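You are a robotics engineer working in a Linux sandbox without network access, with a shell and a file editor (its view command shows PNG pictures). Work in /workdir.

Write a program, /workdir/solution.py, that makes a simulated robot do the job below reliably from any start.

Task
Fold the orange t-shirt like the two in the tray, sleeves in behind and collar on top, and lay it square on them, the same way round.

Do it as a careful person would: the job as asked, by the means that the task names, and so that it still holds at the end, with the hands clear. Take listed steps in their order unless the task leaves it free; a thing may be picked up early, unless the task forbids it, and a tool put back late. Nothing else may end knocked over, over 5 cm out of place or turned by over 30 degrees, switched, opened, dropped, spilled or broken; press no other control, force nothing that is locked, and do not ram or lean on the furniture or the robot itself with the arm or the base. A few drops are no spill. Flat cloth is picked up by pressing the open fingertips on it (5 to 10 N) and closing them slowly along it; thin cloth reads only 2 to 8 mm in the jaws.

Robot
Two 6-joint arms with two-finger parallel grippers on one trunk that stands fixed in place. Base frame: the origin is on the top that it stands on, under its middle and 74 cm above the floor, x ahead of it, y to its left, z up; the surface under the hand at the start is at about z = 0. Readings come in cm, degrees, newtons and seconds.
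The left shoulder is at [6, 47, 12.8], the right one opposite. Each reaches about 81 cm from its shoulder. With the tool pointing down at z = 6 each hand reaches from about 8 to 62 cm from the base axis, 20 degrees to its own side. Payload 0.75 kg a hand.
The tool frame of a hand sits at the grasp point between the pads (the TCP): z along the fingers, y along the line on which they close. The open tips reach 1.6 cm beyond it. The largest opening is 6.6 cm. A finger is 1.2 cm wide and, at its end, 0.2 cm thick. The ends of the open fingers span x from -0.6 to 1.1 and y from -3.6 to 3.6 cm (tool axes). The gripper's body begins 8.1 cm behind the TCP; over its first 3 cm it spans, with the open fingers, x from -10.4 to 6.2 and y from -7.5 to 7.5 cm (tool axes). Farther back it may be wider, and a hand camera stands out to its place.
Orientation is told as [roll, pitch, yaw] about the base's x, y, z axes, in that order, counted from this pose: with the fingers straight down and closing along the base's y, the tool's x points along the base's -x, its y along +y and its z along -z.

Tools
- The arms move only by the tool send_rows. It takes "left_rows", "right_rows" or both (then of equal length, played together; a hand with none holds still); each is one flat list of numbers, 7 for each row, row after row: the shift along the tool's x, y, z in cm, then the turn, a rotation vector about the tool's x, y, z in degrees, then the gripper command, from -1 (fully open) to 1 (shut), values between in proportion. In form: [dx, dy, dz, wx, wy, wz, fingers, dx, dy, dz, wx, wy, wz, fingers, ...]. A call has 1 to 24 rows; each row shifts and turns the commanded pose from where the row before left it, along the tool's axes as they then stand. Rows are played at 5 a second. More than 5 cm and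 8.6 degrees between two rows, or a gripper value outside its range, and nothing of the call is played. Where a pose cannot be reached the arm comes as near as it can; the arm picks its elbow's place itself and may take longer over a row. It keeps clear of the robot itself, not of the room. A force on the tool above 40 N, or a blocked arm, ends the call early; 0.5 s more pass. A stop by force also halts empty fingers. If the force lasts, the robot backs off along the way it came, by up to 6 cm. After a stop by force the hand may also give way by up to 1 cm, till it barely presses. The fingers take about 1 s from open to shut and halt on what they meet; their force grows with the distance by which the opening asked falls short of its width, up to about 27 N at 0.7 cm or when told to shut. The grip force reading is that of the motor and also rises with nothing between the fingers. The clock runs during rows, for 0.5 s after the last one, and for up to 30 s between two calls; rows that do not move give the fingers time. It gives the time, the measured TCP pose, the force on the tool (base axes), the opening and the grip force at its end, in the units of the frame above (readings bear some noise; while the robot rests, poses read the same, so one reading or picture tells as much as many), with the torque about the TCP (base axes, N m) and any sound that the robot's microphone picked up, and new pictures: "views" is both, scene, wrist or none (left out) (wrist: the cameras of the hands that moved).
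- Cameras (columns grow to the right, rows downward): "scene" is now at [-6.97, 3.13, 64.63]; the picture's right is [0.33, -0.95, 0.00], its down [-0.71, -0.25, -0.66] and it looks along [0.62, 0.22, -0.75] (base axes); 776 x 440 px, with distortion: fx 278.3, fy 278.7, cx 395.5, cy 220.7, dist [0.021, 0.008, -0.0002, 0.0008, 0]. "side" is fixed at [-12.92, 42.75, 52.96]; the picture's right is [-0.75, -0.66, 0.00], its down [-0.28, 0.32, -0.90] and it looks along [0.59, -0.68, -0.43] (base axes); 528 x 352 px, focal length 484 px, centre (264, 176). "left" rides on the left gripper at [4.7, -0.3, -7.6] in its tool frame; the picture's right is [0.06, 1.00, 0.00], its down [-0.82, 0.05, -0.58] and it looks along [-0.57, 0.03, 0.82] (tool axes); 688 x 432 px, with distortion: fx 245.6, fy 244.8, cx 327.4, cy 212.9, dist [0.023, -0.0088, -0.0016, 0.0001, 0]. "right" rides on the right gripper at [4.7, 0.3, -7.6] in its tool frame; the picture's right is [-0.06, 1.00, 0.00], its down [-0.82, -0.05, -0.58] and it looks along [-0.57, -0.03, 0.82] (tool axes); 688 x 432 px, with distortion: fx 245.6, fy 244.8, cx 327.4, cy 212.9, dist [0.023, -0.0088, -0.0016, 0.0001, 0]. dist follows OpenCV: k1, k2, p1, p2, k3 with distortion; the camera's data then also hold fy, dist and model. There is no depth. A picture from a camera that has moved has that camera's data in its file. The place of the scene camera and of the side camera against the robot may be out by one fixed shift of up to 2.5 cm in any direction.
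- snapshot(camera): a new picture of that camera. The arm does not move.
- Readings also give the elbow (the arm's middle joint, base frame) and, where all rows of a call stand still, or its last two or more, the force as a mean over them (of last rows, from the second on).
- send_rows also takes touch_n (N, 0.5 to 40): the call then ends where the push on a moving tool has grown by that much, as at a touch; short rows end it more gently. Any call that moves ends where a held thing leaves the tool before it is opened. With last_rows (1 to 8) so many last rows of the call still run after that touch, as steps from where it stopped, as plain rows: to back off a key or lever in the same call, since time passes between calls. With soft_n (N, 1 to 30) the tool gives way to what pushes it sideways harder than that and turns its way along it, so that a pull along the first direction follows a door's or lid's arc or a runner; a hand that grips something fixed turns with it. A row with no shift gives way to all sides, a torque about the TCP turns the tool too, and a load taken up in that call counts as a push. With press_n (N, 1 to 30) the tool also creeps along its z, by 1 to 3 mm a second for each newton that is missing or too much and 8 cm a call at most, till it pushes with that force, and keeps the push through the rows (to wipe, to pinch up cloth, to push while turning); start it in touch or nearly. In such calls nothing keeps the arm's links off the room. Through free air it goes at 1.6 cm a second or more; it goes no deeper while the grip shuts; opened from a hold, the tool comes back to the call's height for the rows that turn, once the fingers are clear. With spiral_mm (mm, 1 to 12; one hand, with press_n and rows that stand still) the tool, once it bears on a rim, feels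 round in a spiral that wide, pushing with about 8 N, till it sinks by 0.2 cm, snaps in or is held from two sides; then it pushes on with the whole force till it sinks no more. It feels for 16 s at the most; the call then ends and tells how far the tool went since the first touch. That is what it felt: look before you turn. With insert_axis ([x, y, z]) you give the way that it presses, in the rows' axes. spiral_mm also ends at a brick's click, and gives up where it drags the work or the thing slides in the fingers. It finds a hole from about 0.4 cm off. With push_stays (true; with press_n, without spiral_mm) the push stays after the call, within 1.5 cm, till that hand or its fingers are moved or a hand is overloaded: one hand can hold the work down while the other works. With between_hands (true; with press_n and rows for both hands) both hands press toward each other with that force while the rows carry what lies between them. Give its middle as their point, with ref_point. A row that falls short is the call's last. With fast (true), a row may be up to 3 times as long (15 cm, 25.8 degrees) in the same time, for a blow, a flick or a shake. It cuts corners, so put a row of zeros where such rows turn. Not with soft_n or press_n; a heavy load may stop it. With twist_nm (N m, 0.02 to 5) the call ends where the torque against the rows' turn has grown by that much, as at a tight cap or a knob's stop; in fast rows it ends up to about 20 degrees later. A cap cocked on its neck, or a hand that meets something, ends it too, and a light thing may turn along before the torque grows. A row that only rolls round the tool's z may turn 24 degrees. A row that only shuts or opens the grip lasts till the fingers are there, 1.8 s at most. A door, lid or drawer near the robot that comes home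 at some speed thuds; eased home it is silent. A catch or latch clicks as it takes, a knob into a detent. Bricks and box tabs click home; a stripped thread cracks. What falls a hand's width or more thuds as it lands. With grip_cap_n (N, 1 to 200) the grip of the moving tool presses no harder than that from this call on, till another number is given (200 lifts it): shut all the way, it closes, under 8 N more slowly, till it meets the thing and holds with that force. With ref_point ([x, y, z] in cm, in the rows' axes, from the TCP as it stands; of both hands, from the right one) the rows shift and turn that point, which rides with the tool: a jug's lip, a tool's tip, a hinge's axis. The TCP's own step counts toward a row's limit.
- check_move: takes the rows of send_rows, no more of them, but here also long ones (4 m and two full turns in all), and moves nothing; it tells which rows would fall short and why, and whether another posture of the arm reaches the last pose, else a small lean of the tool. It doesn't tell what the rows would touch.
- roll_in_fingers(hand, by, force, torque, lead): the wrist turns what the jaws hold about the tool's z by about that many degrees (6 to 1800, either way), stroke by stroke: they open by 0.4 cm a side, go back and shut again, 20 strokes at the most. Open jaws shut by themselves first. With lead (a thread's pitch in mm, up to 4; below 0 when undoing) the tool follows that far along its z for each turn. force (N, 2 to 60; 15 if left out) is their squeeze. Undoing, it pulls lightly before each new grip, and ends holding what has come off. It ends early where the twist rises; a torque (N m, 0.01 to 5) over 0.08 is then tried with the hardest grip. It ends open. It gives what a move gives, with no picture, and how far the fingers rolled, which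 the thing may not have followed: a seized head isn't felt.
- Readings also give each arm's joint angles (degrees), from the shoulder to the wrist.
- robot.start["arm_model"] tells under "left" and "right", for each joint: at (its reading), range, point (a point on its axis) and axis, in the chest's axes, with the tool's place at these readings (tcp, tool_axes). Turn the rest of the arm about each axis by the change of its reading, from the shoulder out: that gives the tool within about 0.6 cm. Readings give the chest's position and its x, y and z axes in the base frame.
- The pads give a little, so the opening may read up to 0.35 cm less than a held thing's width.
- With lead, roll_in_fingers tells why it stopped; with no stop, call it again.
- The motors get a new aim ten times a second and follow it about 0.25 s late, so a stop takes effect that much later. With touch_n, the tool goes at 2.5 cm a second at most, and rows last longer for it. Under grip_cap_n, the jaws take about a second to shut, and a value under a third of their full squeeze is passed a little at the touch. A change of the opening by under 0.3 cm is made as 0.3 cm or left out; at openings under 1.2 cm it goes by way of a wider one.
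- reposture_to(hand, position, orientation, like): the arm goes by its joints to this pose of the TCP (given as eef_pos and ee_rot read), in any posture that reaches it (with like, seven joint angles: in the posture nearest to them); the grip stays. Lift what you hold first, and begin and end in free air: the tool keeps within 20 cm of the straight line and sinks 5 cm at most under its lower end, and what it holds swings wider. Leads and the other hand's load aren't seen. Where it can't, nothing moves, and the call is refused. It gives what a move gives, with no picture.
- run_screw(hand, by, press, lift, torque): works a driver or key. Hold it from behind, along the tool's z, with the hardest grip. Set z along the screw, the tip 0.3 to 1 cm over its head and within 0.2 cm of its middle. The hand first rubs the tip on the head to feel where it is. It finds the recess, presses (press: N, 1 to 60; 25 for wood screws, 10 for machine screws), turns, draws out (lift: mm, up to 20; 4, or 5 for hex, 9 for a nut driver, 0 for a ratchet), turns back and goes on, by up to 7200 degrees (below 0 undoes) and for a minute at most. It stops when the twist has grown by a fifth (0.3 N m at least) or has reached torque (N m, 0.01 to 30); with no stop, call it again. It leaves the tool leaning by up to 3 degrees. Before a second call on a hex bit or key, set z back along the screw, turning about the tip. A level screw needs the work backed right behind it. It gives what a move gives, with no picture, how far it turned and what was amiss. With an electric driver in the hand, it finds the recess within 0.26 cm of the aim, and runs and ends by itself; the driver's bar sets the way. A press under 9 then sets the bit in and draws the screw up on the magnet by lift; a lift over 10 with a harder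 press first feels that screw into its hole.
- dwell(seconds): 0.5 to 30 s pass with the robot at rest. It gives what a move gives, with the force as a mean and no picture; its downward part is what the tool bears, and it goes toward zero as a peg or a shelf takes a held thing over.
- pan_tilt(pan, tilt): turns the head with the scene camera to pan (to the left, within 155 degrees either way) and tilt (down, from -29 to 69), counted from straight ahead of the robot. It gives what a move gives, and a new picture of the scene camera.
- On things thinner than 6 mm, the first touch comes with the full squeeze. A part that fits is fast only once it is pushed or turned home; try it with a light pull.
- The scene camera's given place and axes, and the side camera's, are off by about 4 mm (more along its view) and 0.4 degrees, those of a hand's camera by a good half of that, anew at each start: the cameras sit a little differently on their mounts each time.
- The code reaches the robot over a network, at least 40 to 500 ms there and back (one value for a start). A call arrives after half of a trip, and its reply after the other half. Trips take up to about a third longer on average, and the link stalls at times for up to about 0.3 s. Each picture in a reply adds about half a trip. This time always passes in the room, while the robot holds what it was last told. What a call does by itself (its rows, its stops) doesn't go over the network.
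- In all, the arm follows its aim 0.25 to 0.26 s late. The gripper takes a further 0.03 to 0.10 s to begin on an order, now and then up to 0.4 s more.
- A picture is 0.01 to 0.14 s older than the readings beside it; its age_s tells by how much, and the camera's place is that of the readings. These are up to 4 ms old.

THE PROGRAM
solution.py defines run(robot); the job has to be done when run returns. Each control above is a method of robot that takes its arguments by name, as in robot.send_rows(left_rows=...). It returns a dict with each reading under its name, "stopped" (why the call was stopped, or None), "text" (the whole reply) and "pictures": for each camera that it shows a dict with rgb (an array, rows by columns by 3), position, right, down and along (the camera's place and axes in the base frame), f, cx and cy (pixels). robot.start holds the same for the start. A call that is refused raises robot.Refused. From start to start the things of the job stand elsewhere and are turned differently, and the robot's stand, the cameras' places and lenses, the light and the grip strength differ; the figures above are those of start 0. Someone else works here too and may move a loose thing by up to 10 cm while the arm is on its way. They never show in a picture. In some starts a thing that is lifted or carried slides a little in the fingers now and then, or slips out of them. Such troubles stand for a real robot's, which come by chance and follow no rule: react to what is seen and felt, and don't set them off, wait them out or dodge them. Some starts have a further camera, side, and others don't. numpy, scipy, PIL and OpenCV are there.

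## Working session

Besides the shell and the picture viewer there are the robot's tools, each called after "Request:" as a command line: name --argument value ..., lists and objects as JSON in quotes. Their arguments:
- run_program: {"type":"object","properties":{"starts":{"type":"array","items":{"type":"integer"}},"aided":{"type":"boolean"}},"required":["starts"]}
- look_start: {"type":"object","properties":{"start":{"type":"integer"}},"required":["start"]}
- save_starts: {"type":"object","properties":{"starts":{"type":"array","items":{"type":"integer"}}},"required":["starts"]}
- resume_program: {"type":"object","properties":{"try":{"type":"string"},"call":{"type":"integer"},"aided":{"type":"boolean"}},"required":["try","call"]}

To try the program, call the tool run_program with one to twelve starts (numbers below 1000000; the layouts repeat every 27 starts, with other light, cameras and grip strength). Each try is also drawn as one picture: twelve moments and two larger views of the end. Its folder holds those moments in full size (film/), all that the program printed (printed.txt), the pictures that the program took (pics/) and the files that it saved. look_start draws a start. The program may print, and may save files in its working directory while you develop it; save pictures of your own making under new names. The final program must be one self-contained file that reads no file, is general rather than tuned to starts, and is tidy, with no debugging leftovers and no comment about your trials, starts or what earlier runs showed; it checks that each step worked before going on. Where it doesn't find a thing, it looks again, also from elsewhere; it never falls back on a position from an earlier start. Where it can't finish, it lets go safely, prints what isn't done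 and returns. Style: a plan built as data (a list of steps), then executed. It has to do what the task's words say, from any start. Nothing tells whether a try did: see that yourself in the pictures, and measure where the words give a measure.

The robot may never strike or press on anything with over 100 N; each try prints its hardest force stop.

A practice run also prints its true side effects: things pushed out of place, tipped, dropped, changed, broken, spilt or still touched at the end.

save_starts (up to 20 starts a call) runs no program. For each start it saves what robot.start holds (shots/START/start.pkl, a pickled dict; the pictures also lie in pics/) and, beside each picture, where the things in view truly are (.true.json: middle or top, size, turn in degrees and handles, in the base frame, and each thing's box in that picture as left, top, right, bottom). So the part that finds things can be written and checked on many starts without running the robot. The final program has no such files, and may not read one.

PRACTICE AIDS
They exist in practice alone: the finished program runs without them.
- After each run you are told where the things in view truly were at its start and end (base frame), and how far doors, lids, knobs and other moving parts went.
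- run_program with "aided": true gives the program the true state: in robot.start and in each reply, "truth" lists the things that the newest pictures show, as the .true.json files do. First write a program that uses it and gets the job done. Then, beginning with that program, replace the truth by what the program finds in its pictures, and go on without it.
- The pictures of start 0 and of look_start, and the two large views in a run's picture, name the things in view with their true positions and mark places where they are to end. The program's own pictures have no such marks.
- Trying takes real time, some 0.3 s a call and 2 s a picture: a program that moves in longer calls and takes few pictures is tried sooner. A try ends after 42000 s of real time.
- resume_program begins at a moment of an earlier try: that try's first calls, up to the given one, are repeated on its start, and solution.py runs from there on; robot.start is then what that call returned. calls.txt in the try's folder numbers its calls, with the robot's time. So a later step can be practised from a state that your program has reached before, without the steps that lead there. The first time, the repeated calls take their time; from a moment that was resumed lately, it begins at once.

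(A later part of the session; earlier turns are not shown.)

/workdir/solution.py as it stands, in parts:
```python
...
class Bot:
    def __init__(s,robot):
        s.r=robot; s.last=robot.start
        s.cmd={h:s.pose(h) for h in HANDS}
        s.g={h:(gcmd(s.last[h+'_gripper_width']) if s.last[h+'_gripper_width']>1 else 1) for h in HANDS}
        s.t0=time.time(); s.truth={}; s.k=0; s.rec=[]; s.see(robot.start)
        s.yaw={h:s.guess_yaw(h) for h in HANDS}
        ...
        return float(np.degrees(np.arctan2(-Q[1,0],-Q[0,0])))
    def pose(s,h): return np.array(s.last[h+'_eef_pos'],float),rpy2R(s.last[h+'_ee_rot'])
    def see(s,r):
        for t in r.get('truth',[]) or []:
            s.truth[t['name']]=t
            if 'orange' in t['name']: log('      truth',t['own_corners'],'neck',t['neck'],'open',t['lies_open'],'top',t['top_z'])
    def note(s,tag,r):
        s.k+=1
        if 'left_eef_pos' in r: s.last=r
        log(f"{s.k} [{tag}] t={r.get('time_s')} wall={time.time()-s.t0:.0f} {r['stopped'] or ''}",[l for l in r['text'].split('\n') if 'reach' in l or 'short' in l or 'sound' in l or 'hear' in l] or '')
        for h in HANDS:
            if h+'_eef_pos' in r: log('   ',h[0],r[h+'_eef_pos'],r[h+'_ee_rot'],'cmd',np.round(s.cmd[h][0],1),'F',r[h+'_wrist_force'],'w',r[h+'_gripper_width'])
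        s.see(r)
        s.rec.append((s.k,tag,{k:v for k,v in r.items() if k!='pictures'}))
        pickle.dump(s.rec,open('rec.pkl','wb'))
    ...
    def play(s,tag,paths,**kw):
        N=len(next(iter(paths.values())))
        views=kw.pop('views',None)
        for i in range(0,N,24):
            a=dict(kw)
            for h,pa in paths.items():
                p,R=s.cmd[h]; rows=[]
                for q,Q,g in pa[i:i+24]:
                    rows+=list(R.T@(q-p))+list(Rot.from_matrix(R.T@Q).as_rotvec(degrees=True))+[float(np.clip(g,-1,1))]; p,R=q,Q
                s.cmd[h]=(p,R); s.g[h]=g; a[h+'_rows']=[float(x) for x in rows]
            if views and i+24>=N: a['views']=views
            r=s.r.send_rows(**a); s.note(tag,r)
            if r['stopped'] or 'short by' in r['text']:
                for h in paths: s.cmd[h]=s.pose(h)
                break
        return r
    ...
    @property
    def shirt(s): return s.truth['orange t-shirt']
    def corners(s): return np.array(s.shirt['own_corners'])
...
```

View /workdir/tmp/a.png

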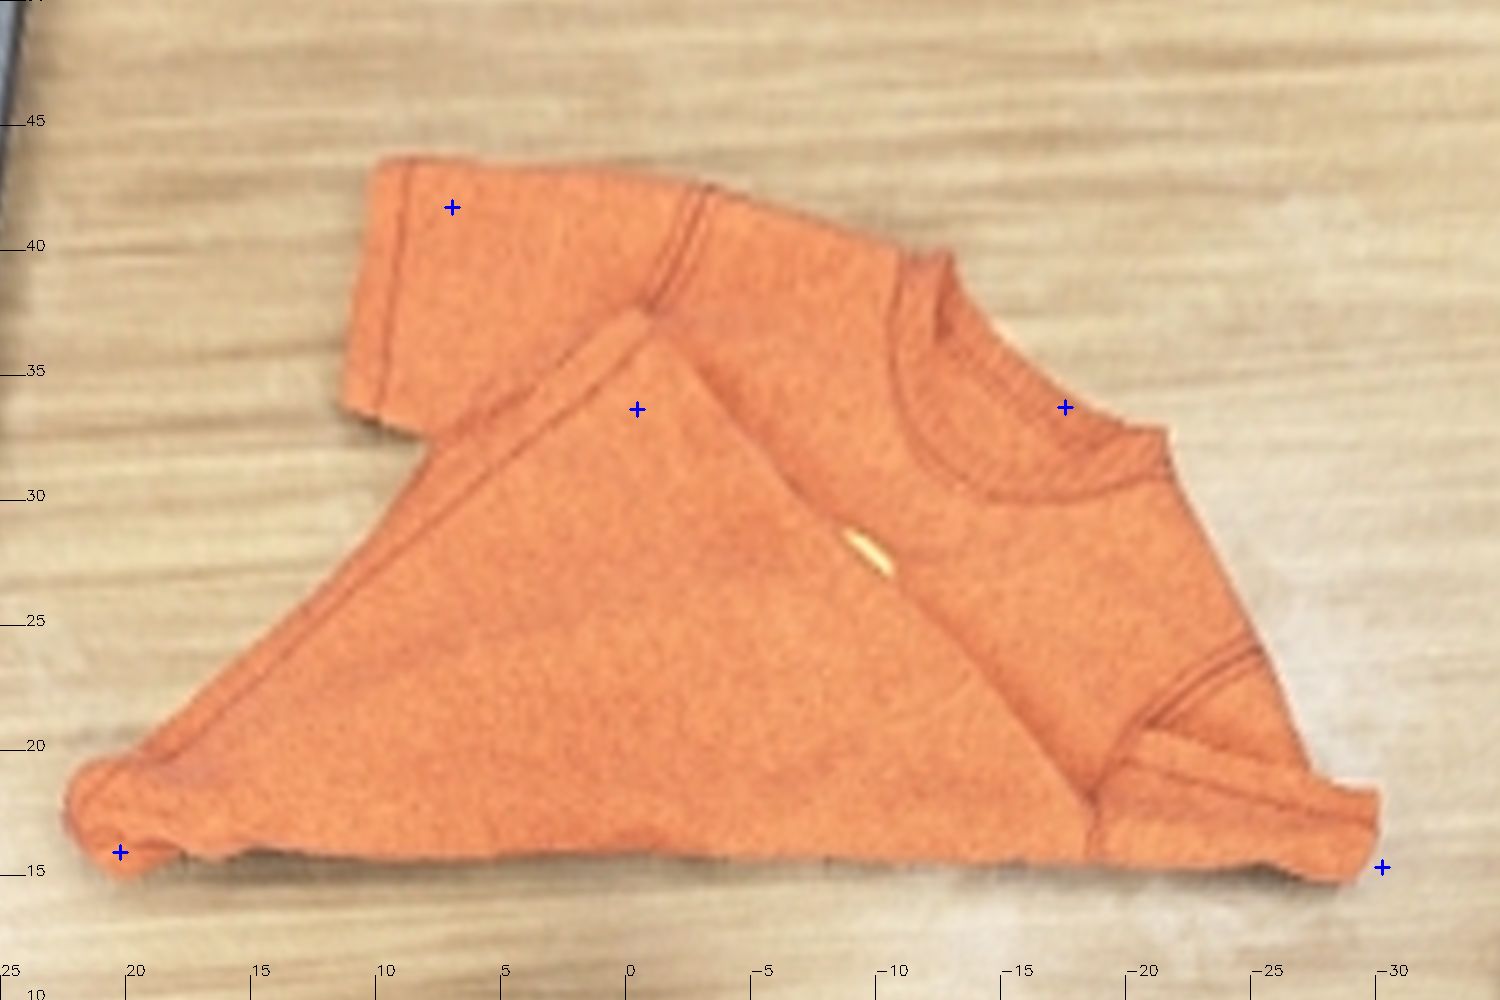

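```bash
cd /workdir; cat > dev/lib2.py <<'EOF'
import numpy as np, cv2, time, pickle, json, os
from scipy.spatial.transform import Rotation as Rot
R0=np.diag([-1.,1,-1]); HANDS=('left','right'); UP=np.array([0,0,1.])
INRUN=os.path.basename(os.path.dirname(os.getcwd()))=='runs'
LOG=open('log.txt','w') if INRUN else None
START=int(os.getcwd().split('start')[-1]) if INRUN else 0
def log(*a):
    if LOG: print(*a,file=LOG,flush=True)
    else: print(*a)
def rpy2R(rpy): return Rot.from_euler('xyz',rpy,degrees=True).as_matrix()@R0
def unit(v): v=np.asarray(v,float); return v/max(np.linalg.norm(v),1e-9)
def P(xy,z): return np.array([xy[0],xy[1],z],float)
def ang(v): return float(np.degrees(np.arctan2(v[1],v[0])))
def dirv(a): return np.array([np.cos(np.radians(a)),np.sin(np.radians(a))])
SH={'left':np.array([6,47,12.8]),'right':np.array([6,-47,12.8])}
UA,FA,TL,TIP=30.59,30.0,20.0,1.6
def feasible(h,tip,z,dmax=58.0):
    w=tip-(TL+TIP)*z-SH[h]; d=np.linalg.norm(w,axis=-1); r=np.hypot(w[...,0],w[...,1])
    a=np.arctan2(w[...,2],r)+np.arccos(np.clip((UA**2+d*d-FA**2)/(2*UA*d),-1,1))
    e=UA*np.stack([np.cos(a)*w[...,0]/r,np.cos(a)*w[...,1]/r,np.sin(a)],-1)
    j5=np.degrees(np.arccos(np.clip(((w-e)*z).sum(-1)/FA,-1,1)))
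    return (d<=dmax)&(r>12)&(j5>14)&(j5<121)&(np.degrees(a)>13)
LE,TI=[g.ravel() for g in np.meshgrid(np.arange(-80,81,2.),np.arange(-70,71,2.))]
def stance(h,tip,yaw,lean=0,w=1.0):
    rad=unit(tip[:2]-SH[h][:2]); sg=1 if rad@dirv(yaw)>=0 else -1
    l,t=np.radians(LE),np.radians(TI)
    z=np.stack([np.sin(l)*np.cos(t),np.sin(t),-np.cos(l)*np.cos(t)],-1)@Rot.from_euler('z',yaw,degrees=True).as_matrix().T
    cost=np.where(feasible(h,tip,z),(LE-sg*lean)**2+(w*TI)**2,np.inf); k=np.argmin(cost)
    if not np.isfinite(cost[k]): raise RuntimeError(f'unreachable {h} {tip}')
    return rpy2R([TI[k],-LE[k],yaw])
def yawfor(h,xy,close,bias=0):
    """yaw nearest the arm's radial direction for a closing direction"""
    r=ang(np.asarray(xy)-SH[h][:2])+bias; y=ang(close)-90
    return r+(y-r+90)%180-90
def gcmd(w): return 1-2*w/6.6
def W(xy,z,yaw=None,g=None,lean=0,w=1.0): return dict(tip=P(xy,z),yaw=yaw,g=g,lean=lean,w=w)
class Bot:
    def __init__(s,robot):
        s.r=robot; s.last=robot.start
        s.cmd={h:s.pose(h) for h in HANDS}
        s.g={h:(gcmd(s.last[h+'_gripper_width']) if s.last[h+'_gripper_width']>1 else 1) for h in HANDS}
        s.t0=time.time(); s.truth={}; s.k=0; s.rec=[]; s.see(robot.start)
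        s.yaw={h:s.last[h+'_ee_rot'][2] for h in HANDS}
    def pose(s,h): return np.array(s.last[h+'_eef_pos'],float),rpy2R(s.last[h+'_ee_rot'])
    def tip(s,h): p,R=s.pose(h); return p+TIP*R[:,2]
    def aim(s,h): p,R=s.cmd[h]; return p+TIP*R[:,2]
    def see(s,r):
        for t in r.get('truth',[]) or []:
            s.truth[t['name']]=t
            if 'orange' in t['name']: log('      truth',t['own_corners'],'neck',t['neck'],'open',t['lies_open'],'top',t['top_z'])
    def note(s,tag,r):
        s.k+=1
        if 'left_eef_pos' in r: s.last=r
        log(f"{s.k} [{tag}] t={r.get('time_s')} wall={time.time()-s.t0:.0f} {r['stopped'] or ''}",[l for l in r['text'].split('\n') if 'reach' in l or 'short' in l or 'sound' in l or 'hear' in l] or '')
        for h in HANDS:
            if h+'_eef_pos' in r: log('   ',h[0],np.round(s.tip(h),1),r[h+'_ee_rot'],'cmd',np.round(s.aim(h),1),'F',r[h+'_wrist_force'],'w',r[h+'_gripper_width'])
        s.see(r)
        for c,p in r.get('pictures',{}).items(): cv2.imwrite(f"v{s.k:03d}_{tag.replace(' ','_')}_{c}.png",p['rgb'][:,:,::-1]); json.dump({k:(v.tolist() if hasattr(v,'tolist') else v) for k,v in p.items() if k!='rgb'},open(f"v{s.k:03d}_{tag.replace(' ','_')}_{c}.json",'w'))
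        s.rec.append((s.k,tag,{k:v for k,v in r.items() if k!='pictures'}))
        pickle.dump(s.rec,open('rec.pkl','wb'))
    def go(s,tag='',step=4.5,hold=0,n=1,**kw):
        tg={h:kw.pop(h) for h in HANDS if h in kw}
        tg={h:(t if isinstance(t,list) else [t]) for h,t in tg.items()}
        M=max(len(t) for t in tg.values()); tg={h:t+[t[-1]]*(M-len(t)) for h,t in tg.items()}
        paths={h:[] for h in tg}; cur={h:(s.aim(h),s.cmd[h][1],s.g[h],s.yaw[h]) for h in tg}
        for i in range(M):
            N=n; T={}
            for h in tg:
                t=tg[h][i]; p,R,g0,y0=cur[h]
                if not isinstance(t,dict): q,Q,g,y=p,R,t,y0
                else:
                    q=t['tip']; g=g0 if t['g'] is None else t['g']; y=y0 if t['yaw'] is None else t['yaw']
                    Q=t['R'] if 'R' in t else stance(h,q,y,t['lean'],t['w'])
                Z=Rot.from_euler('z',y-y0,degrees=True).as_matrix()
                rv=Rot.from_matrix(R.T@Z.T@Q).as_rotvec()
                N=max(N,int(np.ceil(np.linalg.norm(q-p)/step)),int(np.ceil(np.degrees(np.linalg.norm(rv))/8.2)),int(abs(y-y0)/8.3))
                T[h]=(p,R,q,rv,g0,g,y-y0); cur[h]=(q,Q,g,y); s.yaw[h]=y
            while True:
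                seg={}; good=True
                for h,(p,R,q,rv,g0,g,dy) in T.items():
                    seg[h]=[]
                    for a in np.arange(0,N+1)/N:
                        Q=Rot.from_euler('z',dy*a,degrees=True).as_matrix()@R@Rot.from_rotvec(rv*a).as_matrix()
                        seg[h].append((p+(q-p)*a-TIP*Q[:,2],Q,g0+(g-g0)*a))
                    for a,b in zip(seg[h],seg[h][1:]):
                        if np.linalg.norm(a[0]-b[0])>4.9 or Rot.from_matrix(a[1].T@b[1]).magnitude()>np.radians(8.5): good=False
                if good: break
                N+=1
            for h in T: paths[h]+=seg[h][1:]
        for h in paths: paths[h]+=[paths[h][-1]]*hold
        return s.play(tag,paths,**kw)
    def play(s,tag,paths,**kw):
        N=len(next(iter(paths.values())))
        views=kw.pop('views',None)
        for i in range(0,N,24):
            a=dict(kw)
            for h,pa in paths.items():
                p,R=s.cmd[h]; rows=[]
                for q,Q,g in pa[i:i+24]:
                    rows+=list(R.T@(q-p))+list(Rot.from_matrix(R.T@Q).as_rotvec(degrees=True))+[float(np.clip(g,-1,1))]; p,R=q,Q
                s.cmd[h]=(p,R); s.g[h]=g; a[h+'_rows']=[float(x) for x in rows]
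            if views and i+24>=N: a['views']=views
            r=s.r.send_rows(**a); s.note(tag,r)
            if r['stopped'] or 'short by' in r['text']:
                for h in paths: s.cmd[h]=s.pose(h)
                break
        return r
    def snap(s,cam='scene',tag='snap'):
        r=s.r.snapshot(camera=cam); s.note(tag,r); return r['pictures'][cam]
    def head(s,pan,tilt):
        r=s.r.pan_tilt(pan=pan,tilt=tilt); s.note('head',r); return r['pictures']['scene']
    def pinch(s,pts,width=4.0,depth=-0.5,zsafe=8,lean=0):
        s.go('above',**{h:[W(xy,max(zsafe,min(s.aim(h)[2],14)),yaw,gcmd(width),lean,3),W(xy,2.5,yaw,None,lean,3),W(xy,depth,yaw,None,lean,3)] for h,(xy,yaw) in pts.items()})
        s.go('shut',**{h:1 for h in pts})
    @property
    def shirt(s): return s.truth['orange t-shirt']
    def corners(s): return np.array(s.shirt['own_corners'])
EOF
cat > dev/e5.py <<'EOF'
PARK={'left':(20,33),'right':(20,-38)}
def park(b,hands=HANDS,tag='park',views='scene',up=10):
    b.go(tag,views=views,**{h:[W(b.aim(h),max(up,b.aim(h)[2])),W(PARK[h],28,-45 if h=='left' else 45)] for h in hands})
def diagonal(b):
    m=np.array(b.shirt['centre']); X=26
    b.go('above',right=[W(m,15,30,gcmd(4.5)),W(m,4.2,30)],left=W([22,30],30,-45))
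    b.go('shut',right=1)
    b.go('hang',right=[W(m,20),W([X,6],46,60)])
    low=min(b.corners()[:,2].min(),b.shirt['neck'][2]); L=46-low
    b.go('trail',right=[W([X,8],L+1),W([X,-22],L-12)],step=3.5,views='scene')
    c=b.corners(); k=np.argmax(c[:2,1]-c[:2,2]); tip=c[k]; log('tip',tip,k)
    b.pinch({'left':(tip[:2]+[0,-0.5],-90)},lean=24)
    b.go('open',right=-0.5)
    b.go('hang',left=[W(tip,20),W([X,-4],53)],right=W([22,-34],30,60))
    low=min(b.corners()[:,2].min(),b.shirt['neck'][2]); L=53-low
    b.go('trail',left=[W([X,-8],L+1),W([X,20],L-11)],step=3.5,views='scene')
    c=b.corners(); j=2+np.argmax(-c[2:,1]-c[2:,2]); tip=c[j]; log('tip',tip,j)
    b.pinch({'right':(tip[:2]+[0,0.5],90)},lean=24)
    d=L-2
    b.go('lift',right=[W(tip,15),W([44,-6-d/2],33,60)],left=[W([X,20],L-10),W([44,-6+d/2],33,-60)])
    b.go('lay',right=W([14,-6-d/2],1.5),left=W([14,-6+d/2],1.5),step=3.5)
    b.go('open',left=0,right=0)
    park(b,tag='diag')
    return 5-j
def vedge(u): return 1.3+(u-6.5)*0.32 if u<15 else 4+(u-15)*0.7
def yoke(b,j):
    n=np.array(b.shirt['neck'][:2]); s=b.corners()[j,:2]; m=np.array(b.shirt['centre'][:2])
    d=s-n; sg=np.sign(d[0]*(m-n)[1]-d[1]*(m-n)[0])
    u=dirv(ang(d)-sg*20.3); v=dirv(ang(u)+sg*90)
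    return n-2*v,u,v
def frame(b):
    c=b.corners()[:,:2]; n=np.array(b.shirt['neck'][:2]); v=unit(c[:2].mean(0)-n)
    return n-2*v,dirv(ang(v)+90),v
def spread(b,o,u,v,us,inset,y0=-7):
    if u[1]<0: u=-u
    pts={}
    for h,sg in (('left',1),('right',-1)):
        xy=o+sg*us*u+(vedge(us)+inset)*v; pts[h]=(xy,yawfor(h,xy,v))
    b.pinch(pts)
    Y={'left':y0+us-0.3,'right':y0-us+0.3}; yaw={'left':-90,'right':90}; L=43-vedge(us)
    b.go('lift',views='scene',**{h:[W(pts[h][0],20),W([49,Y[h]],L+1,yaw[h])] for h in HANDS})
    b.go('lay',step=3.5,**{h:[W([7+vedge(us)+3,Y[h]],3),W([7+vedge(us),Y[h]],0.5)] for h in HANDS})
    b.go('open',left=gcmd(3.5),right=gcmd(3.5))
    park(b,tag='flat')
def fold(b,items,tag,lean=0,zend=1.2,hk=0.7,width=4.0):
    b.pinch({h:(p,yawfor(h,p,q-p)) for h,(p,q) in items.items()},lean=lean,width=width)
    paths={}
    for h,(p,q) in items.items():
        r=np.linalg.norm(q-p)/2
        paths[h]=[W(p+(q-p)*a,z,lean=lean,w=2) for a,z in ((0.12,0.45*r*hk+0.5),(0.5,r*hk+0.5),(0.85,0.45*r*hk+zend),(1,zend))]
    b.go(tag,step=3.0,**paths)
    b.go('open',**{h:gcmd(3) for h in items})
    b.go('up',**{h:W(q+unit(q-p)*1.5,9,lean=lean) for h,(p,q) in items.items()})
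def run(robot):
    b=Bot(robot); V=VARIANTS[START]; log(V)
    b.head(0,60)
    j=diagonal(b)
    if b.shirt['lies_open']<0.52: return
    o,u,v=yoke(b,j)
    spread(b,o,u,v,V['us'],V['inset'])
    o,u,v=frame(b)
    if u[1]<0: u=-u
    T=lambda a,c:o+a*u+c*v
    def mirror(p,sg,f=9.0,loss=1.5): return p-sg*u*(2*(sg*(p-o)@u-f)-loss)
    for h,sg in (('right',-1),('left',1)):
        for part in V['order']:
            c=b.corners()[:,:2]
            if part=='s':
                k=2+np.argmax(sg*(c[2:]-o)@u); p=c[k]+3.0*v-sg*2.2*u
                q=T(sg*-2.0,14)
            else:
                k=np.argmax(sg*(c[:2]-o)@u); p=c[k]-1.5*v-sg*0.3*u
                q=T(sg*5.0,(p-o)@v)
            fold(b,{h:(p,q)},'fold '+part)
            park(b,[h],'side '+part+h)
    if V['half']=='hem':
        fold(b,{'left':(T(7.3,40.5),T(7.3,5)),'right':(T(-7.3,40.5),T(-7.3,5))},'half',lean=24,zend=2)
        edge=T(0,22.5); out=v
    elif V['half']=='hem1':
        fold(b,{'right':(T(0,41),T(0,4))},'half',zend=2)
        edge=T(0,22.5); out=v
    else:
        fold(b,{'left':(T(7.3,3.5),T(7.3,39)),'right':(T(-7.3,3.5),T(-7.3,39))},'half',lean=24,zend=2)
        edge=T(0,21); out=-v
    park(b,tag='packet')
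    g=b.truth['folded green t-shirt']; c=np.array(g['centre'][:2]); a=dirv(g['yaw']-90)
    p=edge-1.5*out; h='left'
    turn=(ang(a)-ang(-v)+180)%360-180
    turn=turn if turn>0 else turn+360
    y=yawfor(h,p,out,bias=-60); log('yaw',y,turn)
    b.pinch({h:(p,y)},width=5)
    b.go('lift',left=[W(p-8*out,12),W(p-10*out,29)],views='scene')
    b.snap('side','hanging')
    b.go('carry',left=[W(c-11*a,29,y+turn)],views='scene',hold=3)
    b.go('lay',left=[W(c+8*a,8),W(c+10.5*a,6)],step=2.5)
    b.go('open',left=gcmd(3.5))
    b.go('up',left=[W(c+11.5*a,14),W(c+[0,-5],24,0,lean=0)],views='wrist')
    b.go('end',left=W([22,10],30,-45),views='scene')
    log(b.truth)
VARIANTS={
1:dict(us=15,inset=1.2,order='sh',half='hem'),
6:dict(us=13,inset=1.2,order='sh',half='collar'),
12:dict(us=17,inset=1.2,order='hs',half='hem'),
16:dict(us=15,inset=2.5,order='hs',half='collar'),
19:dict(us=15,inset=1.2,order='sh',half='hem1'),
27:dict(us=17,inset=1.2,order='sh',half='collar'),
28:dict(us=13,inset=1.2,order='hs',half='hem'),
33:dict(us=15,inset=1.2,order='hs',half='collar'),
34:dict(us=17,inset=2.5,order='sh',half='hem'),
36:dict(us=15,inset=0.6,order='sh',half='hem'),
24:dict(us=13,inset=2.5,order='sh',half='hem1'),
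25:dict(us=15,inset=1.2,order='sh',half='collar'),
}
EOF
cat dev/lib2.py dev/e5.py > solution.py
cat > dev/fake.py <<'EOF'
# kinematic stand-in used only to catch programming errors before a real run
import numpy as np, pickle, json, sys, os
from scipy.spatial.transform import Rotation as Rot
R0=np.diag([-1.,1,-1])
class Fake:
    class Refused(Exception): pass
    def __init__(s,i,script):
        s.start=pickle.load(open(f'/workdir/shots/{i}/start.pkl','rb')); s.truth=json.load(open(f'/workdir/shots/{i}/pics/000_scene.true.json'))['things']
        s.start['truth']=s.truth; s.t=0; s.script=script; s.n=0
        s.p={h:(np.array(s.start[h+'_eef_pos']),Rot.from_euler('xyz',s.start[h+'_ee_rot'],degrees=True).as_matrix()@R0) for h in('left','right')}
    def out(s,cam=None):
        s.n+=1; s.t+=0.8; r=dict(s.start); r['pictures']={cam:s.start['pictures'][cam]} if cam else {}; r['time_s']=round(s.t,1)
        for h,(p,R) in s.p.items(): r[h+'_eef_pos']=list(p); r[h+'_ee_rot']=list(np.round(Rot.from_matrix(R@R0).as_euler('xyz',degrees=True),1))
        s.script(s); return r
    def send_rows(s,**k):
        for h in s.p:
            if h+'_rows' in k:
                rows=np.reshape(k[h+'_rows'],(-1,7)); assert len(rows)<=24; n=len(rows)
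                for x in rows:
                    p,R=s.p[h]; assert np.linalg.norm(x[:3])<=5 and np.linalg.norm(x[3:6])<=8.6,x
                    s.p[h]=(p+R@x[:3],R@Rot.from_rotvec(x[3:6],degrees=True).as_matrix())
        s.t+=n*0.2; return s.out()
    def snapshot(s,camera): return s.out(camera)
    def pan_tilt(s,pan,tilt): return s.out('scene')
EOF
cd tmp; python3 - <<'EOF' | grep -E '^[0-9]+ \[|Err|yaw' | awk '{printf "%s %s %s; ",$1,$2,$3}'
import sys; sys.path.insert(0,'../dev')
from fake import *
g={}; exec(open('../solution.py').read(),g)
def script(s):
    o=s.truth[0]
    if s.n==4: o['own_corners']=[[26,6,10],[26,6,12],[26,6,20],[26,6,20]]; o['neck']=[26,6,40]
    if s.n==5: o['own_corners']=[[26,-5,0],[26,-8,0],[26,-20,20],[26,-20,20]]
    if s.n==9: o['own_corners']=[[26,6,50],[26,6,22],[26,6,3],[26,6,20]]; o['neck']=[26,6,10]
    if s.n==10: o['own_corners']=[[26,6,50],[26,6,22],[28,4,0],[26,16,20]]
    if s.n==14: o.update({'centre': [23.8, -5.0, 0.6],'own_corners': [[15.9, 20.2, 1.1], [33.6, -0.5, 0.9], [15.3, -30.3, 1.4], [41.7, 6.9, 0.3]], 'lies_open': 0.62, 'neck': [33.7, -17.6, 0.2]})
    if s.n==21: o.update({'own_corners':[[50,8,0],[50,-22,0],[18,-31,0],[18,17,0]],'neck':[9,-7,0]})
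for st in (1,6,19):
    g['START']=st; g['run'](Fake(st,script))
EOF
```

```text
1 [head] t=0.8; 2 [above] t=3.6; 3 [shut] t=4.6; 4 [hang] t=8.0; 5 [trail] t=11.4; 6 [above] t=14.8; 7 [shut] t=15.8; 8 [open] t=16.8; 9 [hang] t=20.2; 10 [trail] t=23.2; 11 [above] t=26.8; 12 [shut] t=27.8; 13 [lift] t=31.4; 14 [lay] t=34.8; 15 [open] t=35.8; 16 [diag] t=38.2; 17 [above] t=42.0; 18 [shut] t=43.0; 19 [lift] t=46.4; 20 [lay] t=50.6; 21 [open] t=51.6; 22 [flat] t=54.6; 23 [above] t=57.4; 24 [shut] t=58.4; 25 [fold s]; 26 [open] t=62.6; 27 [up] t=63.8; 28 [side sright]; 29 [above] t=69.8; 30 [shut] t=70.8; 31 [fold h]; 32 [open] t=73.8; 33 [up] t=75.0; 34 [side hright]; 35 [above] t=80.8; 36 [shut] t=81.8; 37 [fold s]; 38 [open] t=86.0; 39 [up] t=87.2; 40 [side sleft]; 41 [above] t=94.0; 42 [shut] t=95.0; 43 [fold h]; 44 [open] t=98.0; 45 [up] t=99.2; 46 [side hleft]; 47 [above] t=106.2; 48 [shut] t=107.2; 49 [half] t=111.4; 50 [open] t=112.4; 51 [up] t=113.6; 52 [packet] t=116.8; yaw -90.0 183.0; 53 [above] t=120.4; 54 [shut] t=121.4; 55 [lift] t=123.8; 56 [hanging] t=124.6; 57 [carry] t=130.2; 58 [carry] t=131.2; 59 [lay] t=134.8; 60 [open] t=135.8; 61 [up] t=139.2; 62 [end] t=141.2; {'orange t-shirt': {'name':; 1 [head] t=0.8; 2 [above] t=3.4; 3 [shut] t=4.4; 4 [hang] t=7.6; 5 [trail] t=11.0; 6 [above] t=14.4; 7 [shut] t=15.4; 8 [open] t=16.4; 9 [hang] t=19.8; 10 [trail] t=22.8; 11 [above] t=26.4; 12 [shut] t=27.4; 13 [lift] t=31.0; 14 [lay] t=34.4; 15 [open] t=35.4; 16 [diag] t=37.8; 17 [above] t=41.6; 18 [shut] t=42.6; 19 [lift] t=46.0; 20 [lay] t=50.2; 21 [open] t=51.2; 22 [flat] t=54.2; 23 [above] t=57.0; 24 [shut] t=58.0; 25 [fold s]; 26 [open] t=62.2; 27 [up] t=63.4; 28 [side sright]; 29 [above] t=69.4; 30 [shut] t=70.4; 31 [fold h]; 32 [open] t=73.4; 33 [up] t=74.6;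 34 [side hright]; 35 [above] t=80.4; 36 [shut] t=81.4; 37 [fold s]; 38 [open] t=85.6; 39 [up] t=86.8; 40 [side sleft]; 41 [above] t=93.6; 42 [shut] t=94.6; 43 [fold h]; 44 [open] t=97.6; 45 [up] t=98.8; 46 [side hleft]; 47 [above] t=105.6; 48 [shut] t=106.6; 49 [half] t=110.8; 50 [open] t=111.8; 51 [up] t=113.0; 52 [packet] t=116.6; yaw -90.0 173.0; 53 [above] t=120.2; 54 [shut] t=121.2; 55 [lift] t=123.6; 56 [hanging] t=124.4; 57 [carry] t=130.0; 58 [lay] t=133.6; 59 [open] t=134.6; 60 [up] t=137.8; 61 [end] t=139.8; {'orange t-shirt': {'name':; 1 [head] t=0.8; 2 [above] t=3.4; 3 [shut] t=4.4; 4 [hang] t=7.6; 5 [trail] t=11.0; 6 [above] t=14.4; 7 [shut] t=15.4; 8 [open] t=16.4; 9 [hang] t=19.8; 10 [trail] t=22.8; 11 [above] t=26.4; 12 [shut] t=27.4; 13 [lift] t=31.0; 14 [lay] t=34.4; 15 [open] t=35.4; 16 [diag] t=37.8; 17 [above] t=41.6; 18 [shut] t=42.6; 19 [lift] t=46.0; 20 [lay] t=50.2; 21 [open] t=51.2; 22 [flat] t=54.2; 23 [above] t=57.0; 24 [shut] t=58.0; 25 [fold s]; 26 [open] t=62.2; 27 [up] t=63.4; 28 [side sright]; 29 [above] t=69.4; 30 [shut] t=70.4; 31 [fold h]; 32 [open] t=73.4; 33 [up] t=74.6; 34 [side hright]; 35 [above] t=80.4; 36 [shut] t=81.4; 37 [fold s]; 38 [open] t=85.6; 39 [up] t=86.8; 40 [side sleft]; 41 [above] t=93.6; 42 [shut] t=94.6; 43 [fold h]; 44 [open] t=97.6; 45 [up] t=98.8; 46 [side hleft]; 47 [above] t=105.8; 48 [shut] t=106.8; 49 [half] t=111.0; 50 [open] t=112.0; 51 [up] t=113.2; 52 [packet] t=116.0; yaw -90.0 179.0; 53 [above] t=119.6; 54 [shut] t=120.6; 55 [lift] t=123.0; 56 [hanging] t=123.8; 57 [carry] t=129.4; 58 [carry] t=130.4; 59 [lay] t=134.0; 60 [open] t=135.0; 61 [up] t=138.4; 62 [end] t=140.6; {'orange t-shirt': {'name':; 
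```

```bash
cd /workdir; ls; ls runs; cat dev/lib2.py; cat dev/e5.py
```

```text
dev
pics
runs
shots
solution.py
start0
tmp
003_start26
004_start3
005_start0
006_start0
006_start1
006_start4
006_start5
006_start6
006_start7
007_start0
007_start25
008_start0
009_start1
009_start12
009_start16
009_start19
009_start21
009_start22
009_start4
009_start6
import numpy as np, cv2, time, pickle, json, os
from scipy.spatial.transform import Rotation as Rot
R0=np.diag([-1.,1,-1]); HANDS=('left','right'); UP=np.array([0,0,1.])
INRUN=os.path.basename(os.path.dirname(os.getcwd()))=='runs'
LOG=open('log.txt','w') if INRUN else None
START=int(os.getcwd().split('start')[-1]) if INRUN else 0
def log(*a):
    if LOG: print(*a,file=LOG,flush=True)
    else: print(*a)
def rpy2R(rpy): return Rot.from_euler('xyz',rpy,degrees=True).as_matrix()@R0
def unit(v): v=np.asarray(v,float); return v/max(np.linalg.norm(v),1e-9)
def P(xy,z): return np.array([xy[0],xy[1],z],float)
def ang(v): return float(np.degrees(np.arctan2(v[1],v[0])))
def dirv(a): return np.array([np.cos(np.radians(a)),np.sin(np.radians(a))])
SH={'left':np.array([6,47,12.8]),'right':np.array([6,-47,12.8])}
UA,FA,TL,TIP=30.59,30.0,20.0,1.6
def feasible(h,tip,z,dmax=58.0):
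    w=tip-(TL+TIP)*z-SH[h]; d=np.linalg.norm(w,axis=-1); r=np.hypot(w[...,0],w[...,1])
    a=np.arctan2(w[...,2],r)+np.arccos(np.clip((UA**2+d*d-FA**2)/(2*UA*d),-1,1))
    e=UA*np.stack([np.cos(a)*w[...,0]/r,np.cos(a)*w[...,1]/r,np.sin(a)],-1)
    j5=np.degrees(np.arccos(np.clip(((w-e)*z).sum(-1)/FA,-1,1)))
    return (d<=dmax)&(r>12)&(j5>14)&(j5<121)&(np.degrees(a)>13)
LE,TI=[g.ravel() for g in np.meshgrid(np.arange(-80,81,2.),np.arange(-70,71,2.))]
def stance(h,tip,yaw,lean=0,w=1.0):
    rad=unit(tip[:2]-SH[h][:2]); sg=1 if rad@dirv(yaw)>=0 else -1
    l,t=np.radians(LE),np.radians(TI)
    z=np.stack([np.sin(l)*np.cos(t),np.sin(t),-np.cos(l)*np.cos(t)],-1)@Rot.from_euler('z',yaw,degrees=True).as_matrix().T
    cost=np.where(feasible(h,tip,z),(LE-sg*lean)**2+(w*TI)**2,np.inf); k=np.argmin(cost)
    if not np.isfinite(cost[k]): raise RuntimeError(f'unreachable {h} {tip}')
    return rpy2R([TI[k],-LE[k],yaw])
def yawfor(h,xy,close,bias=0):
    """yaw nearest the arm's radial direction for a closing direction"""
    r=ang(np.asarray(xy)-SH[h][:2])+bias; y=ang(close)-90
    return r+(y-r+90)%180-90
def gcmd(w): return 1-2*w/6.6
def W(xy,z,yaw=None,g=None,lean=0,w=1.0): return dict(tip=P(xy,z),yaw=yaw,g=g,lean=lean,w=w)
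class Bot:
    def __init__(s,robot):
        s.r=robot; s.last=robot.start
        s.cmd={h:s.pose(h) for h in HANDS}
        s.g={h:(gcmd(s.last[h+'_gripper_width']) if s.last[h+'_gripper_width']>1 else 1) for h in HANDS}
        s.t0=time.time(); s.truth={}; s.k=0; s.rec=[]; s.see(robot.start)
        s.yaw={h:s.last[h+'_ee_rot'][2] for h in HANDS}
    def pose(s,h): return np.array(s.last[h+'_eef_pos'],float),rpy2R(s.last[h+'_ee_rot'])
    def tip(s,h): p,R=s.pose(h); return p+TIP*R[:,2]
    def aim(s,h): p,R=s.cmd[h]; return p+TIP*R[:,2]
    def see(s,r):
        for t in r.get('truth',[]) or []:
            s.truth[t['name']]=t
            if 'orange' in t['name']: log('      truth',t['own_corners'],'neck',t['neck'],'open',t['lies_open'],'top',t['top_z'])
    def note(s,tag,r):
        s.k+=1
        if 'left_eef_pos' in r: s.last=r
        log(f"{s.k} [{tag}] t={r.get('time_s')} wall={time.time()-s.t0:.0f} {r['stopped'] or ''}",[l for l in r['text'].split('\n') if 'reach' in l or 'short' in l or 'sound' in l or 'hear' in l] or '')
        for h in HANDS:
            if h+'_eef_pos' in r: log('   ',h[0],np.round(s.tip(h),1),r[h+'_ee_rot'],'cmd',np.round(s.aim(h),1),'F',r[h+'_wrist_force'],'w',r[h+'_gripper_width'])
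        s.see(r)
        for c,p in r.get('pictures',{}).items(): cv2.imwrite(f"v{s.k:03d}_{tag.replace(' ','_')}_{c}.png",p['rgb'][:,:,::-1]); json.dump({k:(v.tolist() if hasattr(v,'tolist') else v) for k,v in p.items() if k!='rgb'},open(f"v{s.k:03d}_{tag.replace(' ','_')}_{c}.json",'w'))
        s.rec.append((s.k,tag,{k:v for k,v in r.items() if k!='pictures'}))
        pickle.dump(s.rec,open('rec.pkl','wb'))
    def go(s,tag='',step=4.5,hold=0,n=1,**kw):
        tg={h:kw.pop(h) for h in HANDS if h in kw}
        tg={h:(t if isinstance(t,list) else [t]) for h,t in tg.items()}
        M=max(len(t) for t in tg.values()); tg={h:t+[t[-1]]*(M-len(t)) for h,t in tg.items()}
        paths={h:[] for h in tg}; cur={h:(s.aim(h),s.cmd[h][1],s.g[h],s.yaw[h]) for h in tg}
        for i in range(M):
            N=n; T={}
            for h in tg:
                t=tg[h][i]; p,R,g0,y0=cur[h]
                if not isinstance(t,dict): q,Q,g,y=p,R,t,y0
                else:
                    q=t['tip']; g=g0 if t['g'] is None else t['g']; y=y0 if t['yaw'] is None else t['yaw']
                    Q=t['R'] if 'R' in t else stance(h,q,y,t['lean'],t['w'])
                Z=Rot.from_euler('z',y-y0,degrees=True).as_matrix()
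                rv=Rot.from_matrix(R.T@Z.T@Q).as_rotvec()
                N=max(N,int(np.ceil(np.linalg.norm(q-p)/step)),int(np.ceil(np.degrees(np.linalg.norm(rv))/8.2)),int(abs(y-y0)/8.3))
                T[h]=(p,R,q,rv,g0,g,y-y0); cur[h]=(q,Q,g,y); s.yaw[h]=y
            while True:
                seg={}; good=True
                for h,(p,R,q,rv,g0,g,dy) in T.items():
                    seg[h]=[]
                    for a in np.arange(0,N+1)/N:
                        Q=Rot.from_euler('z',dy*a,degrees=True).as_matrix()@R@Rot.from_rotvec(rv*a).as_matrix()
                        seg[h].append((p+(q-p)*a-TIP*Q[:,2],Q,g0+(g-g0)*a))
                    for a,b in zip(seg[h],seg[h][1:]):
                        if np.linalg.norm(a[0]-b[0])>4.9 or Rot.from_matrix(a[1].T@b[1]).magnitude()>np.radians(8.5): good=False
                if good: break
                N+=1
            for h in T: paths[h]+=seg[h][1:]
        for h in paths: paths[h]+=[paths[h][-1]]*hold
        return s.play(tag,paths,**kw)
    def play(s,tag,paths,**kw):
        N=len(next(iter(paths.values())))
        views=kw.pop('views',None)
        for i in range(0,N,24):
            a=dict(kw)
            for h,pa in paths.items():
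                p,R=s.cmd[h]; rows=[]
                for q,Q,g in pa[i:i+24]:
                    rows+=list(R.T@(q-p))+list(Rot.from_matrix(R.T@Q).as_rotvec(degrees=True))+[float(np.clip(g,-1,1))]; p,R=q,Q
                s.cmd[h]=(p,R); s.g[h]=g; a[h+'_rows']=[float(x) for x in rows]
            if views and i+24>=N: a['views']=views
            r=s.r.send_rows(**a); s.note(tag,r)
            if r['stopped'] or 'short by' in r['text']:
                for h in paths: s.cmd[h]=s.pose(h)
                break
        return r
    def snap(s,cam='scene',tag='snap'):
        r=s.r.snapshot(camera=cam); s.note(tag,r); return r['pictures'][cam]
    def head(s,pan,tilt):
        r=s.r.pan_tilt(pan=pan,tilt=tilt); s.note('head',r); return r['pictures']['scene']
    def pinch(s,pts,width=4.0,depth=-0.5,zsafe=8,lean=0):
        s.go('above',**{h:[W(xy,max(zsafe,min(s.aim(h)[2],14)),yaw,gcmd(width),lean,3),W(xy,2.5,yaw,None,lean,3),W(xy,depth,yaw,None,lean,3)] for h,(xy,yaw) in pts.items()})
        s.go('shut',**{h:1 for h in pts})
    @property
    def shirt(s): return s.truth['orange t-shirt']
    def corners(s): return np.array(s.shirt['own_corners'])
PARK={'left':(20,33),'right':(20,-38)}
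def park(b,hands=HANDS,tag='park',views='scene',up=10):
    b.go(tag,views=views,**{h:[W(b.aim(h),max(up,b.aim(h)[2])),W(PARK[h],28,-45 if h=='left' else 45)] for h in hands})
def diagonal(b):
    m=np.array(b.shirt['centre']); X=26
    b.go('above',right=[W(m,15,30,gcmd(4.5)),W(m,4.2,30)],left=W([22,30],30,-45))
    b.go('shut',right=1)
    b.go('hang',right=[W(m,20),W([X,6],46,60)])
    low=min(b.corners()[:,2].min(),b.shirt['neck'][2]); L=46-low
    b.go('trail',right=[W([X,8],L+1),W([X,-22],L-12)],step=3.5,views='scene')
    c=b.corners(); k=np.argmax(c[:2,1]-c[:2,2]); tip=c[k]; log('tip',tip,k)
    b.pinch({'left':(tip[:2]+[0,-0.5],-90)},lean=24)
    b.go('open',right=-0.5)
    b.go('hang',left=[W(tip,20),W([X,-4],53)],right=W([22,-34],30,60))
    low=min(b.corners()[:,2].min(),b.shirt['neck'][2]); L=53-low
    b.go('trail',left=[W([X,-8],L+1),W([X,20],L-11)],step=3.5,views='scene')
    c=b.corners(); j=2+np.argmax(-c[2:,1]-c[2:,2]); tip=c[j]; log('tip',tip,j)
    b.pinch({'right':(tip[:2]+[0,0.5],90)},lean=24)
    d=L-2
    b.go('lift',right=[W(tip,15),W([44,-6-d/2],33,60)],left=[W([X,20],L-10),W([44,-6+d/2],33,-60)])
    b.go('lay',right=W([14,-6-d/2],1.5),left=W([14,-6+d/2],1.5),step=3.5)
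    b.go('open',left=0,right=0)
    park(b,tag='diag')
    return 5-j
def vedge(u): return 1.3+(u-6.5)*0.32 if u<15 else 4+(u-15)*0.7
def yoke(b,j):
    n=np.array(b.shirt['neck'][:2]); s=b.corners()[j,:2]; m=np.array(b.shirt['centre'][:2])
    d=s-n; sg=np.sign(d[0]*(m-n)[1]-d[1]*(m-n)[0])
    u=dirv(ang(d)-sg*20.3); v=dirv(ang(u)+sg*90)
    return n-2*v,u,v
def frame(b):
    c=b.corners()[:,:2]; n=np.array(b.shirt['neck'][:2]); v=unit(c[:2].mean(0)-n)
    return n-2*v,dirv(ang(v)+90),v
def spread(b,o,u,v,us,inset,y0=-7):
    if u[1]<0: u=-u
    pts={}
    for h,sg in (('left',1),('right',-1)):
        xy=o+sg*us*u+(vedge(us)+inset)*v; pts[h]=(xy,yawfor(h,xy,v))
    b.pinch(pts)
    Y={'left':y0+us-0.3,'right':y0-us+0.3}; yaw={'left':-90,'right':90}; L=43-vedge(us)
    b.go('lift',views='scene',**{h:[W(pts[h][0],20),W([49,Y[h]],L+1,yaw[h])] for h in HANDS})
    b.go('lay',step=3.5,**{h:[W([7+vedge(us)+3,Y[h]],3),W([7+vedge(us),Y[h]],0.5)] for h in HANDS})
    b.go('open',left=gcmd(3.5),right=gcmd(3.5))
    park(b,tag='flat')
def fold(b,items,tag,lean=0,zend=1.2,hk=0.7,width=4.0):
    b.pinch({h:(p,yawfor(h,p,q-p)) for h,(p,q) in items.items()},lean=lean,width=width)
    paths={}
    for h,(p,q) in items.items():
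        r=np.linalg.norm(q-p)/2
        paths[h]=[W(p+(q-p)*a,z,lean=lean,w=2) for a,z in ((0.12,0.45*r*hk+0.5),(0.5,r*hk+0.5),(0.85,0.45*r*hk+zend),(1,zend))]
    b.go(tag,step=3.0,**paths)
    b.go('open',**{h:gcmd(3) for h in items})
    b.go('up',**{h:W(q+unit(q-p)*1.5,9,lean=lean) for h,(p,q) in items.items()})
def run(robot):
    b=Bot(robot); V=VARIANTS[START]; log(V)
    b.head(0,60)
    j=diagonal(b)
    if b.shirt['lies_open']<0.52: return
    o,u,v=yoke(b,j)
    spread(b,o,u,v,V['us'],V['inset'])
    o,u,v=frame(b)
    if u[1]<0: u=-u
    T=lambda a,c:o+a*u+c*v
    def mirror(p,sg,f=9.0,loss=1.5): return p-sg*u*(2*(sg*(p-o)@u-f)-loss)
    for h,sg in (('right',-1),('left',1)):
        for part in V['order']:
            c=b.corners()[:,:2]
            if part=='s':
                k=2+np.argmax(sg*(c[2:]-o)@u); p=c[k]+3.0*v-sg*2.2*u
                q=T(sg*-2.0,14)
            else:
                k=np.argmax(sg*(c[:2]-o)@u); p=c[k]-1.5*v-sg*0.3*u
                q=T(sg*5.0,(p-o)@v)
            fold(b,{h:(p,q)},'fold '+part)
            park(b,[h],'side '+part+h)
    if V['half']=='hem':
        fold(b,{'left':(T(7.3,40.5),T(7.3,5)),'right':(T(-7.3,40.5),T(-7.3,5))},'half',lean=24,zend=2)
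        edge=T(0,22.5); out=v
    elif V['half']=='hem1':
        fold(b,{'right':(T(0,41),T(0,4))},'half',zend=2)
        edge=T(0,22.5); out=v
    else:
        fold(b,{'left':(T(7.3,3.5),T(7.3,39)),'right':(T(-7.3,3.5),T(-7.3,39))},'half',lean=24,zend=2)
        edge=T(0,21); out=-v
    park(b,tag='packet')
    g=b.truth['folded green t-shirt']; c=np.array(g['centre'][:2]); a=dirv(g['yaw']-90)
    p=edge-1.5*out; h='left'
    turn=(ang(a)-ang(-v)+180)%360-180
    turn=turn if turn>0 else turn+360
    y=yawfor(h,p,out,bias=-60); log('yaw',y,turn)
    b.pinch({h:(p,y)},width=5)
    b.go('lift',left=[W(p-8*out,12),W(p-10*out,29)],views='scene')
    b.snap('side','hanging')
    b.go('carry',left=[W(c-11*a,29,y+turn)],views='scene',hold=3)
    b.go('lay',left=[W(c+8*a,8),W(c+10.5*a,6)],step=2.5)
    b.go('open',left=gcmd(3.5))
    b.go('up',left=[W(c+11.5*a,14),W(c+[0,-5],24,0,lean=0)],views='wrist')
    b.go('end',left=W([22,10],30,-45),views='scene')
    log(b.truth)
VARIANTS={
1:dict(us=15,inset=1.2,order='sh',half='hem'),
6:dict(us=13,inset=1.2,order='sh',half='collar'),
12:dict(us=17,inset=1.2,order='hs',half='hem'),
16:dict(us=15,inset=2.5,order='hs',half='collar'),
19:dict(us=15,inset=1.2,order='sh',half='hem1'),
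27:dict(us=17,inset=1.2,order='sh',half='collar'),
28:dict(us=13,inset=1.2,order='hs',half='hem'),
33:dict(us=15,inset=1.2,order='hs',half='collar'),
34:dict(us=17,inset=2.5,order='sh',half='hem'),
36:dict(us=15,inset=0.6,order='sh',half='hem'),
24:dict(us=13,inset=2.5,order='sh',half='hem1'),
25:dict(us=15,inset=1.2,order='sh',half='collar'),
}
```

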